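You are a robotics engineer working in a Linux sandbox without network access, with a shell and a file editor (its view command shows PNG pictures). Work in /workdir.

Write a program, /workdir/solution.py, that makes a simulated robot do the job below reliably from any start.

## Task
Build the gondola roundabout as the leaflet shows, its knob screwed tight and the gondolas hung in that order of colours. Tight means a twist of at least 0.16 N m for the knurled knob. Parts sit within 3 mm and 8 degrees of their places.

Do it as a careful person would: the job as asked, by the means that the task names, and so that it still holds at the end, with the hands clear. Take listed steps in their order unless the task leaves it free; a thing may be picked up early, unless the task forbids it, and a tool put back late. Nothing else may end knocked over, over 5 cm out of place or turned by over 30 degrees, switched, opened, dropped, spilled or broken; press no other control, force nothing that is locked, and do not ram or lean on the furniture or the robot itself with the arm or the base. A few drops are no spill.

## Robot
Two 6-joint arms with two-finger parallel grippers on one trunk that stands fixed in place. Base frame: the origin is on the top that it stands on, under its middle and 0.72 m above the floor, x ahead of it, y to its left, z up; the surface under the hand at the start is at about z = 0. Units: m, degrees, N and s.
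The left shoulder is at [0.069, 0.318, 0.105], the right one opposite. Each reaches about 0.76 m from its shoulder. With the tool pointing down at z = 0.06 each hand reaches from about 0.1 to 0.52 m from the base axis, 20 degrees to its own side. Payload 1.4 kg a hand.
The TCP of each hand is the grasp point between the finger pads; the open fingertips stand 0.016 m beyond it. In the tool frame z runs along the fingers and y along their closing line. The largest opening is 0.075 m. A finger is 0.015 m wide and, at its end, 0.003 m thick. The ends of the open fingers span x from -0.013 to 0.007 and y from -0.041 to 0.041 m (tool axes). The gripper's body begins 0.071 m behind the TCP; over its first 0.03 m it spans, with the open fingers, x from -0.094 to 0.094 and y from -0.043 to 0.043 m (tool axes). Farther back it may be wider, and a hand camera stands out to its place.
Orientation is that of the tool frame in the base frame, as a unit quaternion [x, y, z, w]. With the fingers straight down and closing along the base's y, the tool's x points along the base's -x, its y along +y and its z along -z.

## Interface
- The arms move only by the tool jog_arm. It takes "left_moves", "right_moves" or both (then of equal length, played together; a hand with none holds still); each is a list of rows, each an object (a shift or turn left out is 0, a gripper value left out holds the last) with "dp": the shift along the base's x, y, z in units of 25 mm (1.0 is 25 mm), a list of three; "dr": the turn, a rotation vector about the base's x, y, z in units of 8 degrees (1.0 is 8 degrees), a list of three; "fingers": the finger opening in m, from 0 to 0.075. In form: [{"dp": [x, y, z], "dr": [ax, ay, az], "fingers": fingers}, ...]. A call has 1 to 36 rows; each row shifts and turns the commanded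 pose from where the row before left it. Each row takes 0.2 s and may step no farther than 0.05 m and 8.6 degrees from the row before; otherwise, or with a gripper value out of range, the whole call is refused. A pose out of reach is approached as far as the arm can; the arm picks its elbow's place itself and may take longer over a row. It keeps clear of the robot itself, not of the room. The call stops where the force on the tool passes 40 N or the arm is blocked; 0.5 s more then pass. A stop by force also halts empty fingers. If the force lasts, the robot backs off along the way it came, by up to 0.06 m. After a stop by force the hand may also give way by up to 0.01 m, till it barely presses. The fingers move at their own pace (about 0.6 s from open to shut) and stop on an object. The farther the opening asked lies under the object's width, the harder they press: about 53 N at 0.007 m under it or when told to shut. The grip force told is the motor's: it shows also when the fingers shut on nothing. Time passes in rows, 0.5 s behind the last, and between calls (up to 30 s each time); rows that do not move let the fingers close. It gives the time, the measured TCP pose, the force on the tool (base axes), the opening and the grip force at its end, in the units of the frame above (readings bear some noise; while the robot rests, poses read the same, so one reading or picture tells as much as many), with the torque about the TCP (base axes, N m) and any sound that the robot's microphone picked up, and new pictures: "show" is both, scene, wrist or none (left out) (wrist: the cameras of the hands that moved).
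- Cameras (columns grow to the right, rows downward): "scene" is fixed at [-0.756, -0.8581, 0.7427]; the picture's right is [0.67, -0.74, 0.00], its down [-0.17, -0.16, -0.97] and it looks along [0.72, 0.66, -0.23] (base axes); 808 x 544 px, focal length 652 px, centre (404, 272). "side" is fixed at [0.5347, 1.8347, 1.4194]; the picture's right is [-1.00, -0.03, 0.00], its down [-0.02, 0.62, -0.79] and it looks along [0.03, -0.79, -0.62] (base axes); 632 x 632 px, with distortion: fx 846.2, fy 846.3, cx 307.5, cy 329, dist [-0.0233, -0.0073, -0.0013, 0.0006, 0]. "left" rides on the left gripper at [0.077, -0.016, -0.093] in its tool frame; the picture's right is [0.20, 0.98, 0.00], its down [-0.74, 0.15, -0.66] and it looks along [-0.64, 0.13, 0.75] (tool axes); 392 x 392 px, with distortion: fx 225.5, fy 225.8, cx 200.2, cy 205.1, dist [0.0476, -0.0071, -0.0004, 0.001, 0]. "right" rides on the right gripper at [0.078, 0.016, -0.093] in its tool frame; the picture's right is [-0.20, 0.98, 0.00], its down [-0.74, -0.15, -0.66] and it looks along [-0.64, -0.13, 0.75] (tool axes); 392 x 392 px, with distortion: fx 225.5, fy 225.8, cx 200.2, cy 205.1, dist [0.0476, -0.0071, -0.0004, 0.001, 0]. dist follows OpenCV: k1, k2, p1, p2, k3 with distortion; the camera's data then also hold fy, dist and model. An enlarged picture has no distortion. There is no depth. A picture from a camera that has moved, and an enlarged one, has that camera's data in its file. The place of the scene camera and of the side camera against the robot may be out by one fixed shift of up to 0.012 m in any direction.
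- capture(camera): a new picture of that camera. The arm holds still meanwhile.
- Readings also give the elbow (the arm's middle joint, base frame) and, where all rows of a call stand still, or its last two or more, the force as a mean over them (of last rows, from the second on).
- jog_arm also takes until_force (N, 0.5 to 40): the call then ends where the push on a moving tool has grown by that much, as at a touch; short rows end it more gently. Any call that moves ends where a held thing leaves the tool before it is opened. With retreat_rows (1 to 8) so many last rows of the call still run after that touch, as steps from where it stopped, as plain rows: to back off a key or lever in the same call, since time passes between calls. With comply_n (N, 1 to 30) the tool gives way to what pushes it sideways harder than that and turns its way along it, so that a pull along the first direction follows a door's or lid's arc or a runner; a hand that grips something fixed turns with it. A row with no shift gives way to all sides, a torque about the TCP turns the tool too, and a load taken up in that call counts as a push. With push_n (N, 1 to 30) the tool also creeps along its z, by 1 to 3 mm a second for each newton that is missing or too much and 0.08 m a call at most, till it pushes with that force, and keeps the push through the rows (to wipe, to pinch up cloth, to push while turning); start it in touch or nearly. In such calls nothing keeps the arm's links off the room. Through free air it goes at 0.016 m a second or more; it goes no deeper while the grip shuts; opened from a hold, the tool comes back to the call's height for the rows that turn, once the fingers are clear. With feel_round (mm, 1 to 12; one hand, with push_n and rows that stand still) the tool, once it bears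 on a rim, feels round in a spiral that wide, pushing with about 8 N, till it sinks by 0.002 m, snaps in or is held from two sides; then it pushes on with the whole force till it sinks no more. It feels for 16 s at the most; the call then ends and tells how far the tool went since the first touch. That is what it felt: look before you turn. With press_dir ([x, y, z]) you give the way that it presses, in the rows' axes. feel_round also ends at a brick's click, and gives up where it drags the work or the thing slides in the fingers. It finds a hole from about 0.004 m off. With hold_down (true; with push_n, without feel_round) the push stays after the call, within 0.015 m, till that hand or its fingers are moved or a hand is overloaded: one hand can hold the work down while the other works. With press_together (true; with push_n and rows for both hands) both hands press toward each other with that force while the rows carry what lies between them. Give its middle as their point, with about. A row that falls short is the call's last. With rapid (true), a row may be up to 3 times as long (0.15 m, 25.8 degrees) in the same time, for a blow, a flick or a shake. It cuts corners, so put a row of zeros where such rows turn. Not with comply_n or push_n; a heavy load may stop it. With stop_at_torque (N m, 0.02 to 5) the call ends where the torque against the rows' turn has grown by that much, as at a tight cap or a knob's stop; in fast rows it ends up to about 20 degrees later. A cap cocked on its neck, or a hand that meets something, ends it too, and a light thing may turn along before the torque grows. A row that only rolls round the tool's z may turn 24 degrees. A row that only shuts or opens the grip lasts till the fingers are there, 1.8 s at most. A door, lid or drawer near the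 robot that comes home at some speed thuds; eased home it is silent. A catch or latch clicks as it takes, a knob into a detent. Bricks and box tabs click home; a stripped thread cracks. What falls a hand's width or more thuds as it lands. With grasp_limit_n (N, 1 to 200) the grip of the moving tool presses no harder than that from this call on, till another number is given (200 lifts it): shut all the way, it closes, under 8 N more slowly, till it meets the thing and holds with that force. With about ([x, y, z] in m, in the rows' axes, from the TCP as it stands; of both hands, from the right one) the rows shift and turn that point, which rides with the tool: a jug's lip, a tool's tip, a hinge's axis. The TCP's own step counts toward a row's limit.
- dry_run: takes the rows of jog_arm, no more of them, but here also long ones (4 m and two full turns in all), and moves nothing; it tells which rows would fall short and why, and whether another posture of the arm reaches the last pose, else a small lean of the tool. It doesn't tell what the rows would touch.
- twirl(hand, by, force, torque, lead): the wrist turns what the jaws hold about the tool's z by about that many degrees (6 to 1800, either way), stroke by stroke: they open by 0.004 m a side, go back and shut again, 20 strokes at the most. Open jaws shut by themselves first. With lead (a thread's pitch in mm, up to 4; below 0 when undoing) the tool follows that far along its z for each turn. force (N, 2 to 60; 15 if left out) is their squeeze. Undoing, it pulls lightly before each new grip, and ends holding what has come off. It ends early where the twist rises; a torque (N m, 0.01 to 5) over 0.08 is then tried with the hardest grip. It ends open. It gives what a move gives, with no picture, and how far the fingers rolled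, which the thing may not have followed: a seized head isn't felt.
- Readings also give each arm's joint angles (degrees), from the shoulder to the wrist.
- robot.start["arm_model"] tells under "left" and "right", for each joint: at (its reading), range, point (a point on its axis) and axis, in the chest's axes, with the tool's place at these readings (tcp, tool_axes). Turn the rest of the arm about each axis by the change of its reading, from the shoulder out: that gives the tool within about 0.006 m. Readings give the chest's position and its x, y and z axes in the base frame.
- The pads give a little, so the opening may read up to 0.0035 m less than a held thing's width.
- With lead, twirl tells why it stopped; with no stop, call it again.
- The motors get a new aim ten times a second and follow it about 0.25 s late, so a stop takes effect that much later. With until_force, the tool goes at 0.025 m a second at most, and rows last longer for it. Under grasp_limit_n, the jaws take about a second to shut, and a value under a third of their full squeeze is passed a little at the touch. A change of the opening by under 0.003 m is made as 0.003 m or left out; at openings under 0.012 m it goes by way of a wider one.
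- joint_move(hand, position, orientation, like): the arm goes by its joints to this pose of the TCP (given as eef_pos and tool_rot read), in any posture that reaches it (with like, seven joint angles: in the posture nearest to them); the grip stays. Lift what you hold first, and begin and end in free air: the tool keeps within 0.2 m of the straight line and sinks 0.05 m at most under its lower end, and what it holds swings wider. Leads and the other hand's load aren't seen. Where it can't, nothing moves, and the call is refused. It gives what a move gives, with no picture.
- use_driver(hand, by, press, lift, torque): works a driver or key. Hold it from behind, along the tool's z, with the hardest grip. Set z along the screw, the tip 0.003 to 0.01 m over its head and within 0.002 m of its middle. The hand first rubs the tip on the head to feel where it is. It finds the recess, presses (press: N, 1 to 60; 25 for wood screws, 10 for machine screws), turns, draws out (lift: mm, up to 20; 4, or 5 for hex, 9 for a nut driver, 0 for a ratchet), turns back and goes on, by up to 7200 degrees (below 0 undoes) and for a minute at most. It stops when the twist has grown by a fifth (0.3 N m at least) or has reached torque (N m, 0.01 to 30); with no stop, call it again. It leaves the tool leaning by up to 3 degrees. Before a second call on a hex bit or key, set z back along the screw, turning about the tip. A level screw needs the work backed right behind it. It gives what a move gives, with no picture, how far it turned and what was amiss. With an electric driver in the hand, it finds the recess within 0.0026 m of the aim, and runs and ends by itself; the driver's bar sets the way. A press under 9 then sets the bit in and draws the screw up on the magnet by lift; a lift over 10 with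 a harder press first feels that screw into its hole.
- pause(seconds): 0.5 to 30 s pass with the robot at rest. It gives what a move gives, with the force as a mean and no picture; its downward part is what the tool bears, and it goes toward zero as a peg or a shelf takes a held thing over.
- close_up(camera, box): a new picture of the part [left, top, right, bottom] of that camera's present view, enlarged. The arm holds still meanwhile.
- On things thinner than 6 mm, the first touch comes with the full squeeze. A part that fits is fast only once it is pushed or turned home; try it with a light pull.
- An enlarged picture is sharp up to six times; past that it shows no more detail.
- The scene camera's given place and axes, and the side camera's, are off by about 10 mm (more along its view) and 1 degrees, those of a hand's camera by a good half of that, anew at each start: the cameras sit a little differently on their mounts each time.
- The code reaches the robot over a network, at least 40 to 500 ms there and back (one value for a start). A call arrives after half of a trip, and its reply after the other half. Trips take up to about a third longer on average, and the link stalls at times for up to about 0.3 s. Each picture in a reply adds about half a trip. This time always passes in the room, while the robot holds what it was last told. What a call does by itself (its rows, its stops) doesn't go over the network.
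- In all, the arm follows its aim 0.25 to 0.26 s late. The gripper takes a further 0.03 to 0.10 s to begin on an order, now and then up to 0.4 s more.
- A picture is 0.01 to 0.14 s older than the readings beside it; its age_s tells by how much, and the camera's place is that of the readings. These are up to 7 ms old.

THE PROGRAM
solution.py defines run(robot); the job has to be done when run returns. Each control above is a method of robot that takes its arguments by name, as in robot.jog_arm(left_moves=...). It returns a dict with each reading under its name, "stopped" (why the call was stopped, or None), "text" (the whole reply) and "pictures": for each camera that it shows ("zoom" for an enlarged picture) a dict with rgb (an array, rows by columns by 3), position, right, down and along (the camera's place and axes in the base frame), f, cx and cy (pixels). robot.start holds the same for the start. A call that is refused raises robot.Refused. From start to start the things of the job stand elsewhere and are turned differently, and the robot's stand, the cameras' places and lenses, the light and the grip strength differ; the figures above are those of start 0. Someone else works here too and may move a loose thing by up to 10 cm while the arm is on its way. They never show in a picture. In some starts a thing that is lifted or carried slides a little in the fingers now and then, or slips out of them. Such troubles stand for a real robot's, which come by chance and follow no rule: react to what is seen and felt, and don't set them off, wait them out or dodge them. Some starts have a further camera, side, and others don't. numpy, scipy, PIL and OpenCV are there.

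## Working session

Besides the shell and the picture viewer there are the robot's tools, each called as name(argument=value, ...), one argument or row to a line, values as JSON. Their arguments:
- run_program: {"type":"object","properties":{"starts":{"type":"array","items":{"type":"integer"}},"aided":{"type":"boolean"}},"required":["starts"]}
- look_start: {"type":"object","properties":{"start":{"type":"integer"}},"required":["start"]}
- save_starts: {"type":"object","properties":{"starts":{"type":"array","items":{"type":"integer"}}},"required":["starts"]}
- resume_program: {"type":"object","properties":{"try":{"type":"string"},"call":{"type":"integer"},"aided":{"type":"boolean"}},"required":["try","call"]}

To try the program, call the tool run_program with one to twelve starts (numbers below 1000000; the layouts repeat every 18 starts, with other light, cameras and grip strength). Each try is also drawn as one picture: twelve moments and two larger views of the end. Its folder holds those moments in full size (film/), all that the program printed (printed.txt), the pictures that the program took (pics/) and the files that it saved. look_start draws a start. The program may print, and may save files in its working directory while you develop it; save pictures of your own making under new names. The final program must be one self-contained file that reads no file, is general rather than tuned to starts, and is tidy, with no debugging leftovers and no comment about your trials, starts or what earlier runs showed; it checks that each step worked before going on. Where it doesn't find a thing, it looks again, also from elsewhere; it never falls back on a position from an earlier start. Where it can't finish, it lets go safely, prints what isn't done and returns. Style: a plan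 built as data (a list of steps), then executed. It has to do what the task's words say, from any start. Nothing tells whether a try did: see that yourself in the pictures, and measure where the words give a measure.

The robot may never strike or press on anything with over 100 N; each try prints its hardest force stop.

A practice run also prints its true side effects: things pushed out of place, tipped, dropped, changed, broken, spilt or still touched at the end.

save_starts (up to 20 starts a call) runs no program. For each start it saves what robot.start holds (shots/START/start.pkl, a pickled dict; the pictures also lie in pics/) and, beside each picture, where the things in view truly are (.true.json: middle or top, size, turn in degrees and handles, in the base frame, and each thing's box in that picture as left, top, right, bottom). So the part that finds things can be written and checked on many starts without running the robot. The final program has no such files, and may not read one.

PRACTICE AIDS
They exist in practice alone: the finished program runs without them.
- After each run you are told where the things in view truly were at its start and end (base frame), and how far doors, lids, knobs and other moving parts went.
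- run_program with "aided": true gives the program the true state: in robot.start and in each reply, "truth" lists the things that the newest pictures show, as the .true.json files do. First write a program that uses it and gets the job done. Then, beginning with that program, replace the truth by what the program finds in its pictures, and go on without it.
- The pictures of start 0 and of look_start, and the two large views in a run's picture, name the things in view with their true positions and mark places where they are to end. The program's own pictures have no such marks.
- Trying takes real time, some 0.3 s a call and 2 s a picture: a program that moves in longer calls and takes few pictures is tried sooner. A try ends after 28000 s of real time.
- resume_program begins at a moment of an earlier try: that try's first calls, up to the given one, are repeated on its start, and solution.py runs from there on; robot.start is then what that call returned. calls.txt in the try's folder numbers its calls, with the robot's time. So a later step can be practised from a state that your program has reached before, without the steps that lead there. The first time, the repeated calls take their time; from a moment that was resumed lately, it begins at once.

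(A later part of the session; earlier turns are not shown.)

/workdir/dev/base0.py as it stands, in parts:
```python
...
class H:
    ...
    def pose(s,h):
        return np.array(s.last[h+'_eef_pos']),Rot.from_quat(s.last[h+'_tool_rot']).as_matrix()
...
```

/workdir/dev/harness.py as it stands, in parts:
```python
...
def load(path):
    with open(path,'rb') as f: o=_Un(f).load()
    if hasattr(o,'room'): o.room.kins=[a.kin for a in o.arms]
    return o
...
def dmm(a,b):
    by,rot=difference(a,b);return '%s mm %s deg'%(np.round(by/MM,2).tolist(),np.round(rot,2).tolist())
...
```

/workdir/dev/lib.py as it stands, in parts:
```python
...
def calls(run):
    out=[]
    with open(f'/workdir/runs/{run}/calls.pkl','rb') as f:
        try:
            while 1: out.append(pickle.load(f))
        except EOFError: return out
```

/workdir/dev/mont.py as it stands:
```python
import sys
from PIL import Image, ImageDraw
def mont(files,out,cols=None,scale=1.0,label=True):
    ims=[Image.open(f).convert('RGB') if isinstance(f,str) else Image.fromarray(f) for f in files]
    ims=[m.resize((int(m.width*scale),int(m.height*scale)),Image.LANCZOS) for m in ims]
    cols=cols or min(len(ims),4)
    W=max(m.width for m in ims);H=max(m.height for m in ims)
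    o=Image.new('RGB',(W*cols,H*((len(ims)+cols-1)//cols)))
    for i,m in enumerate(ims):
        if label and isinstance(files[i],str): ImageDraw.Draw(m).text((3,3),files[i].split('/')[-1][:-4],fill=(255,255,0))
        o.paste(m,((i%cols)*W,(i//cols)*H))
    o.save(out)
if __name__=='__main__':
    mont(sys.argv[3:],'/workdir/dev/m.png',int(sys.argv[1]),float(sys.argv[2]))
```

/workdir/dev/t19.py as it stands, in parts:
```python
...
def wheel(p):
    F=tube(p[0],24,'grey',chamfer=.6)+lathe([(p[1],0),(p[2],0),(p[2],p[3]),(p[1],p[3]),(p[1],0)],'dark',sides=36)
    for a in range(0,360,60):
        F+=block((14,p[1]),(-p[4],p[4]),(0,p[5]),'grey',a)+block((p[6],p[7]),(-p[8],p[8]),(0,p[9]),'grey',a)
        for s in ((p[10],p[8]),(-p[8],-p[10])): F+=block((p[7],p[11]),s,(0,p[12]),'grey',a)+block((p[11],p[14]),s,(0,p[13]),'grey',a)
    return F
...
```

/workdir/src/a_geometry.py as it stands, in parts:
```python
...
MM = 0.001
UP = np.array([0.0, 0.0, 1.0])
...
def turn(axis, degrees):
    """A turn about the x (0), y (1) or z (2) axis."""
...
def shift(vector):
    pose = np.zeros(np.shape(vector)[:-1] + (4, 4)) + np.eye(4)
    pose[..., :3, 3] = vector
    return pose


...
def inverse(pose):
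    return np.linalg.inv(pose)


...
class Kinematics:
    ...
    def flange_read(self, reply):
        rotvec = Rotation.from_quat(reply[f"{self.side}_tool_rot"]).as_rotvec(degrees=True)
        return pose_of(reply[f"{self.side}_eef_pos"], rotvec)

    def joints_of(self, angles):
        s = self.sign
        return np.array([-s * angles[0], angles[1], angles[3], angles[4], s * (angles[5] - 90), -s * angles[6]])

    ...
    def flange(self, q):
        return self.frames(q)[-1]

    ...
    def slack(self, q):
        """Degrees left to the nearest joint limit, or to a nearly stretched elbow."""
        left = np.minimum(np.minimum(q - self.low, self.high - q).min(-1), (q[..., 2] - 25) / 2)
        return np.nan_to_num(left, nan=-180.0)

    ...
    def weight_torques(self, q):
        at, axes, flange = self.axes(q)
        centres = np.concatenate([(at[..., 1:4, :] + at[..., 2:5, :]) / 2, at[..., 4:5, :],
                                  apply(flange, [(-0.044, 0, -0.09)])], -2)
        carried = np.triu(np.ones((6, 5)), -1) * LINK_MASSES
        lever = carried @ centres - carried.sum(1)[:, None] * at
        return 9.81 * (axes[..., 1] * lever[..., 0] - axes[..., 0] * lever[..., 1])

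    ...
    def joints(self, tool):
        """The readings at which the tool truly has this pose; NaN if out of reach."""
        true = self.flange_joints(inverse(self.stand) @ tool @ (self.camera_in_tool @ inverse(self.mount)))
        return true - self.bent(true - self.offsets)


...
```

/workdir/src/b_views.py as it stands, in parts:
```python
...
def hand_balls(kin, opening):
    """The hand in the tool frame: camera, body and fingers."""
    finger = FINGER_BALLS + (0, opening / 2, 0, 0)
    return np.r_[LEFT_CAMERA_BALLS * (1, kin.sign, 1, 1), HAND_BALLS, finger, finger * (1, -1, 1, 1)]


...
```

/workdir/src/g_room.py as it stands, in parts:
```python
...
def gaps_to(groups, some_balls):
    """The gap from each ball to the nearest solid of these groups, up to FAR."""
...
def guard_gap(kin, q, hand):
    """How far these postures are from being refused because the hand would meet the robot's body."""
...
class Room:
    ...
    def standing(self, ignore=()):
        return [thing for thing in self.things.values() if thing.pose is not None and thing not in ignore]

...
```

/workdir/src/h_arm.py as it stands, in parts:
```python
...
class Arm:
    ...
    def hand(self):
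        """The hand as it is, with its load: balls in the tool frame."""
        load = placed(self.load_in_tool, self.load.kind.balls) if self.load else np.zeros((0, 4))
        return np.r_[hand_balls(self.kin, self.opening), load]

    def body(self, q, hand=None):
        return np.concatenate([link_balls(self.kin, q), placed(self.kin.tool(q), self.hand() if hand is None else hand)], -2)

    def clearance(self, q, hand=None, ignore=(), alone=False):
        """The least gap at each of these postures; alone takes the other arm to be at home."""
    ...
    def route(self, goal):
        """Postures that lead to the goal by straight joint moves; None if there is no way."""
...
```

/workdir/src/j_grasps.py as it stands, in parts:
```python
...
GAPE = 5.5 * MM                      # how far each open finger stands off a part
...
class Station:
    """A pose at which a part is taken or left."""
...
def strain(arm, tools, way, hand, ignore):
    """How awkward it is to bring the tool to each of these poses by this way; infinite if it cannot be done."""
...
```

```bash
cd /workdir && cat runs/034_start12/log.txt | cut -c1-200 | head -90; cd dev; cat > t32.py <<'EOF'
from lib import *
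run=sys.argv[1];S=load('found12.pkl');K={a.side:a.kin for a in S.arms};lo,hi=map(int,sys.argv[2:4]) if sys.argv[2:] else (0,9999)
for n,name,k,r,aims in calls(run):
    if not lo<=n<=hi: continue
    h='left' if 'left_moves' in k or k.get('hand')=='left' else 'right'
    if aims is None: print(n,name);continue
    kin=K[h];q=kin.joints_of(r[h+'_joint angles'])
    print(n,h[0],len(k[h+'_moves']),'t',r['time_s'],dmm(kin.flange(aims[-1]),kin.flange_read(r)),(q-aims[-1]).round(1),'q',q.round(0),'slack',kin.slack(aims).min().round(1),'step',np.abs(np.diff(aims,axis=0)).max(0).round(0),[(a,b) for a,b in r.items() if not a.startswith(('left_','right_','chest','text','time')) and b])
EOF
python t32.py 034_start12
```

```text
[637 t0 c1] -59.712
[637 t0 c3] carry yellow gondola left grip 0 tilt 36 cost 4.698 0.785 goal
[639 t1535 c4] regain right False [-0.082  0.006 -0.029  0.109  0.096  0.176]
[642 t1546 c4] regain left False [-0.11  -0.062 -0.001  0.013  0.062  0.037]
[645 t1552 c4] sight yellow gondola 0.76 0.808 0.921 1.103 [-1.16, 1.69, -0.05] mm [-0.24, 0.05, -0.0] deg
[646 t1555 c4] down [0.07, -1.88, -4.57] mm [0.31, 0.42, -0.06] deg
[651 t1563 c4] gripped 0.014 0.016 50.0 [0.77, 0.23, 0.14] mm [0.44, -0.41, 0.34] deg
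[653 t1568 c6] regain left False [-0.077  0.094 -0.194  0.55   0.11   0.007]
638 l 1 t 1533.7 [-1.7, 0.14, -0.32] mm [-0.14, -0.44, 0.06] deg [-0.3 -0.8  1.1 -0.7  0.3 -0.1] q [-35.   4.  84.  63. -10.  21.] slack 23.9 step [0. 0. 0. 0. 0. 0.] [("left joints allow a turn about the tool's z of", [100.0, -140.0])]
639 joint_move
640 r 36 t 1543.1 [8.42, -2.13, -4.95] mm [-1.97, 1.02, 1.78] deg [ 1.5  0.4  1.6 -1.9 -1.2 -1.8] q [-24. -20.  73.  77.  -1.  -2.] slack 9.4 step [5. 0. 4. 4. 3. 5.] [("right joints allow a turn about the tool's z of", [130.0, -130.0])]
641 jog_arm
642 joint_move
643 l 5 t 1548.3 [-5.43, 4.01, 0.02] mm [0.42, 0.64, -0.81] deg [ 0.  -0.7  0.4  1.1 -0.7  0.5] q [-48.  10.  74.  60.  -3.  11.] slack 24.5 step [4. 2. 3. 1. 2. 3.] [("left joints allow a turn about the tool's z of", [110.0, -130.0])]
644 l 11 t 1551.5 [-2.45, 4.21, 4.17] mm [0.44, 0.41, -0.75] deg [ 0.2 -0.7 -0.1  1.2 -0.6  0.6] q [-63.  38.  57.  49.   2.  -1.] slack 16.0 step [3. 5. 3. 2. 1. 2.] [("left joints allow a turn about the tool's z of", [120.0, -120.0])]
645 close_up
646 l 9 t 1555.2 [0.1, -0.74, -12.63] mm [1.48, 1.13, -0.61] deg [ 0.2  2.1 -1.3  1.1 -0.6  0.4] q [-63.  37.  68.  38.   2.  -1.] slack 16.0 step [0. 2. 3. 2. 0. 0.] [("left joints allow a turn about the tool's z of", [120.0, -120.0])]
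647 l 3 t 1556.8 [0.84, 0.67, -2.2] mm [0.18, 0.15, 0.13] deg [ 0.2  0.2  0.   0.1  0.  -0.1] q [-63.  37.  68.  39.   2.  -1.] slack 20.9 step [0. 2. 3. 3. 1. 1.] [("left joints allow a turn about the tool's z of", [120.0, -120.0])]
648 l 3 t 1558.4 [0.18, 2.11, -3.93] mm [0.39, 0.2, 0.17] deg [ 0.2  0.1  0.5 -0.1  0.  -0.1] q [-63.  37.  69.  39.   2.  -1.] slack 20.9 step [0. 2. 2. 1. 1. 0.] [("left joints allow a turn about the tool's z of", [120.0, -120.0])]
649 l 3 t 1560.0 [-0.37, -0.15, -1.25] mm [0.02, 0.03, 0.01] deg [-0.   0.2  0.1 -0.1  0.  -0.1] q [-64.  37.  69.  38.   2.  -1.] slack 21.0 step [0. 3. 2. 2. 0. 1.] [("left joints allow a turn about the tool's z of", [120.0, -120.0])]
650 l 3 t 1561.6 [0.15, 0.64, -1.13] mm [0.18, 0.02, 0.06] deg [ 0.1  0.1  0.1  0.   0.1 -0.1] q [-64.  37.  69.  38.   3.  -1.] slack 21.8 step [0. 2. 0. 1. 2. 1.] [("left joints allow a turn about the tool's z of", [120.0, -120.0])]
651 l 1 t 1563.0 [0.15, 0.54, -1.13] mm [0.18, 0.02, 0.06] deg [ 0.1  0.1  0.1  0.   0.1 -0.1] q [-64.  37.  69.  38.   3.  -1.] slack 21.8 step [0. 0. 0. 0. 0. 0.] [("left joints allow a turn about the tool's z of", [120.0, -120.0])]
652 l 6 t 1565.2 [0.79, 0.69, 8.03] mm [-1.11, -0.51, 0.14] deg [ 0.2 -1.2  0.7 -0.7 -0.  -0. ] q [-63.  37.  59.  48.   3.  -1.] slack 16.4 step [0. 2. 3. 2. 0. 0.] [("left joints allow a turn about the tool's z of", [120.0, -120.0])]
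653 joint_move
654 l 3 t 1570.0 [4.61, 2.1, -6.22] mm [1.25, 0.32, 1.28] deg [ 0.3  1.2 -1.1  1.2  0.9 -0.5] q [-64.  31.  60.  47.  -1.  -0.] slack 16.8 step [0. 3. 1. 1. 2. 1.] [("left joints allow a turn about the tool's z of", [120.0, -120.0])]
655 l 7 t 1572.4 [3.66, -5.91, -5.24] mm [0.39, 0.01, 1.1] deg [-0.3  1.5 -1.  -0.5  1.  -1. ] q [-58.  16.  76.  54. -13.  25.] slack 18.0 step [1. 3. 4. 2. 3. 6.] [("left joints allow a turn about the tool's z of", [90.0, -150.0])]
656 l 12 t 1575.8 [5.01, -2.56, -2.37] mm [0.87, -0.54, 0.54] deg [-0.4  1.  -0.8 -0.5  1.3 -0.7] q [-40.  -1.  94.  70. -31.  63.] slack 17.6 step [3. 3. 3. 2. 3. 6.] [("left joints allow a turn about the tool's z of", [50.0, -190.0])]
```

```bash
cd /workdir/dev; grep -E "miss" ../runs/023_start12/log.txt | cut -c1-100 | head -30; python - <<'EOF'
from lib import *
S=load('found12.pkl');kin=S.arms[0].kin
for n,name,k,r,aims in calls('034_start12'):
    if n in (644,646,647,651,652):
        q=kin.joints_of(r['left_joint angles']);print(n,aims[:,1].round(2),aims[:,2].round(2),q,kin.weight_torques(q).round(1),r['left_contact_force'])
EOF
```

```text
[115 t400 c2]   miss [-0.97, 2.59, 10.63] mm [0.14, 1.59, 0.37] deg
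[121 t408 c3]   miss [-0.66, -0.41, 0.16] mm [-0.26, 0.49, -0.02] deg
[147 t461 c6]   miss [0.86, 0.96, 15.54] mm [0.12, -0.38, 0.02] deg
[155 t474 c6]   miss [0.11, -0.15, 0.48] mm [-0.35, -0.58, 0.0] deg
[183 t536 c8]   miss [-1.04, 3.87, 1.71] mm [-0.31, 0.88, 0.01] deg
[192 t549 c9]   miss [-0.39, 0.36, -2.58] mm [-0.63, 0.27, -0.25] deg
[213 t595 c11]   miss [0.37, 0.52, 12.52] mm [-0.49, 0.32, 0.04] deg
[218 t602 c11]   miss [0.67, 0.47, -2.84] mm [-0.56, 0.36, -0.06] deg
[222 t607 c12]   miss [-0.03, -0.09, -0.57] mm [-0.92, -0.29, -0.24] deg
[242 t650 c14]   miss [2.2, 5.75, 9.37] mm [0.15, 0.14, 0.71] deg
[247 t657 c14]   miss [0.22, -0.46, -4.27] mm [-0.68, 0.25, -0.26] deg
[252 t664 c15]   miss [-0.69, -0.53, 1.37] mm [-0.65, 0.46, -0.22] deg
[258 t672 c15]   miss [0.12, 0.07, 0.94] mm [-0.39, 0.6, -0.16] deg
[279 t729 c17]   miss [0.42, -3.23, 12.73] mm [-1.19, -0.25, -0.35] deg
[286 t740 c17]   miss [-0.69, 0.58, -6.43] mm [-0.3, 0.56, -0.04] deg
[290 t745 c18]   miss [0.07, 0.48, -0.15] mm [-0.64, 0.17, -0.15] deg
[311 t799 c20]   miss [2.3, -0.95, 9.93] mm [0.17, 0.22, 0.12] deg
[315 t805 c20]   miss [-0.62, 0.28, -4.06] mm [-0.04, 0.37, -0.04] deg
[324 t818 c21]   miss [0.19, -0.26, -1.53] mm [-0.42, 0.09, -0.44] deg
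[348 t879 c24]   miss [-1.58, -3.77, 10.1] mm [-0.25, 0.45, 0.45] deg
[356 t891 c25]   miss [0.84, -0.45, -1.57] mm [-0.45, 0.5, 0.19] deg
[364 t902 c25]   miss [-0.47, -0.77, -1.01] mm [0.03, 0.64, 0.05] deg
[369 t909 c25]   miss [0.17, 0.13, 3.62] mm [0.46, 0.53, 0.35] deg
[378 t922 c26]   miss [-0.75, -0.8, -1.82] mm [-0.53, 0.57, 0.3] deg
[386 t933 c26]   miss [0.65, -0.05, 1.07] mm [-0.46, 0.42, 0.11] deg
644 [10.38 10.96 13.43 17.22 21.87 26.81 31.45 35.23 37.7  38.56 38.56 38.56] [73.93 73.35 71.89 69.66 66.93 64.02 61.28 59.05 57.6  57.09 57.09 57.09] [-63.4  37.9  57.   48.9   2.   -0.9] [ 0.  11.1  5.9  0.9 -0.  -0. ] [-0.8, 2.7, -2.1]
646 [38.56 36.66 36.32 35.92 35.61 35.43 35.36 35.35 35.35 35.35] [57.09 58.22 60.16 62.79 65.5  67.76 69.24 69.76 69.76 69.76] [-63.4  37.4  68.5  38.2   2.   -1.3] [ 0.  11.1  6.   0.9 -0.  -0. ] [2.2, -2.2, 0.3]
647 [35.35 34.52 36.84 36.84] [69.76 66.78 68.25 68.25] [-63.4  37.   68.3  38.8   2.2  -1.3] [ 0.  11.1  6.   0.9 -0.  -0. ] [1.3, 0.4, 0.1]
651 [36.64 36.64] [68.64 68.64] [-63.5  36.7  68.7  38.4   2.9  -1.3] [ 0.  11.1  6.   0.9 -0.  -0. ] [0.4, -1.3, -0.6]
652 [36.64 35.58 35.96 37.74 37.95 38.18 38.28] [68.64 67.35 65.71 63.32 60.72 58.67 57.89] [-63.4  37.1  58.6  48.    2.8  -1.2] [ 0.  11.1  5.9  0.9 -0.  -0. ] [-0.5, 2.9, -2.3]
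```

```bash
cd /workdir/dev; cat > t33.py <<'EOF'
from lib import *
S=load('../runs/033_start12/k0691_end.pkl');room=S.room;arm=S.arms[0];wheel=room.things['wheel']
fork=wheel.pose@turn(2,-120);out=fork[:3,0];station=Station(fork@shift((.0763,0,-.052)),out*.028+UP*.008,UP*.025)
spins = turn(2, np.arange(0, 360, 5));tools = station.pose @ spins @ inverse(arm.load_in_tool)
costs = strain(arm, tools, station.way, hand_balls(arm.kin, arm.opening + 2 * GAPE), [])
goal=arm.kin.joints(shift(station.laden) @ tools[costs.argmin()]);print(arm.q,goal,costs.min())
q=np.linspace(arm.q,goal,30);print((arm.clearance(q)/MM).round(0))
for p in (arm.q,goal):
    b=arm.body(p)[3:];print([(t.name,round(gaps_to([t.solids],b).min()/MM)) for t in room.standing() if gaps_to([t.solids],b).min()<.039],gaps_to([room.fixtures],b).min(),guard_gap(arm.kin,p,arm.hand()))
t=time.time();print(arm.route(goal),time.time()-t)
t=time.time();arm.clearance(q);print(time.time()-t)
EOF
python t33.py
```

```text
[  3.52  -16.127 118.808  54.385  -2.321   6.804] [-52.135 -19.549 106.169  76.839  15.964 -41.536] 3.143919814280711
[31. 30. 31. 32. 33. 26. 20. 15.  9.  4. -1. -3. -4. -4. -4. -6. -4. -4. -3. -0.  2.  4.  7.  3.  1. -1.  0.  1.  5.  9.]
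[('purple gondola', 31)] 0.04 0.04
[('wheel', 9)] 0.04 0.04
None 11.626461267471313
0.025513172149658203
```

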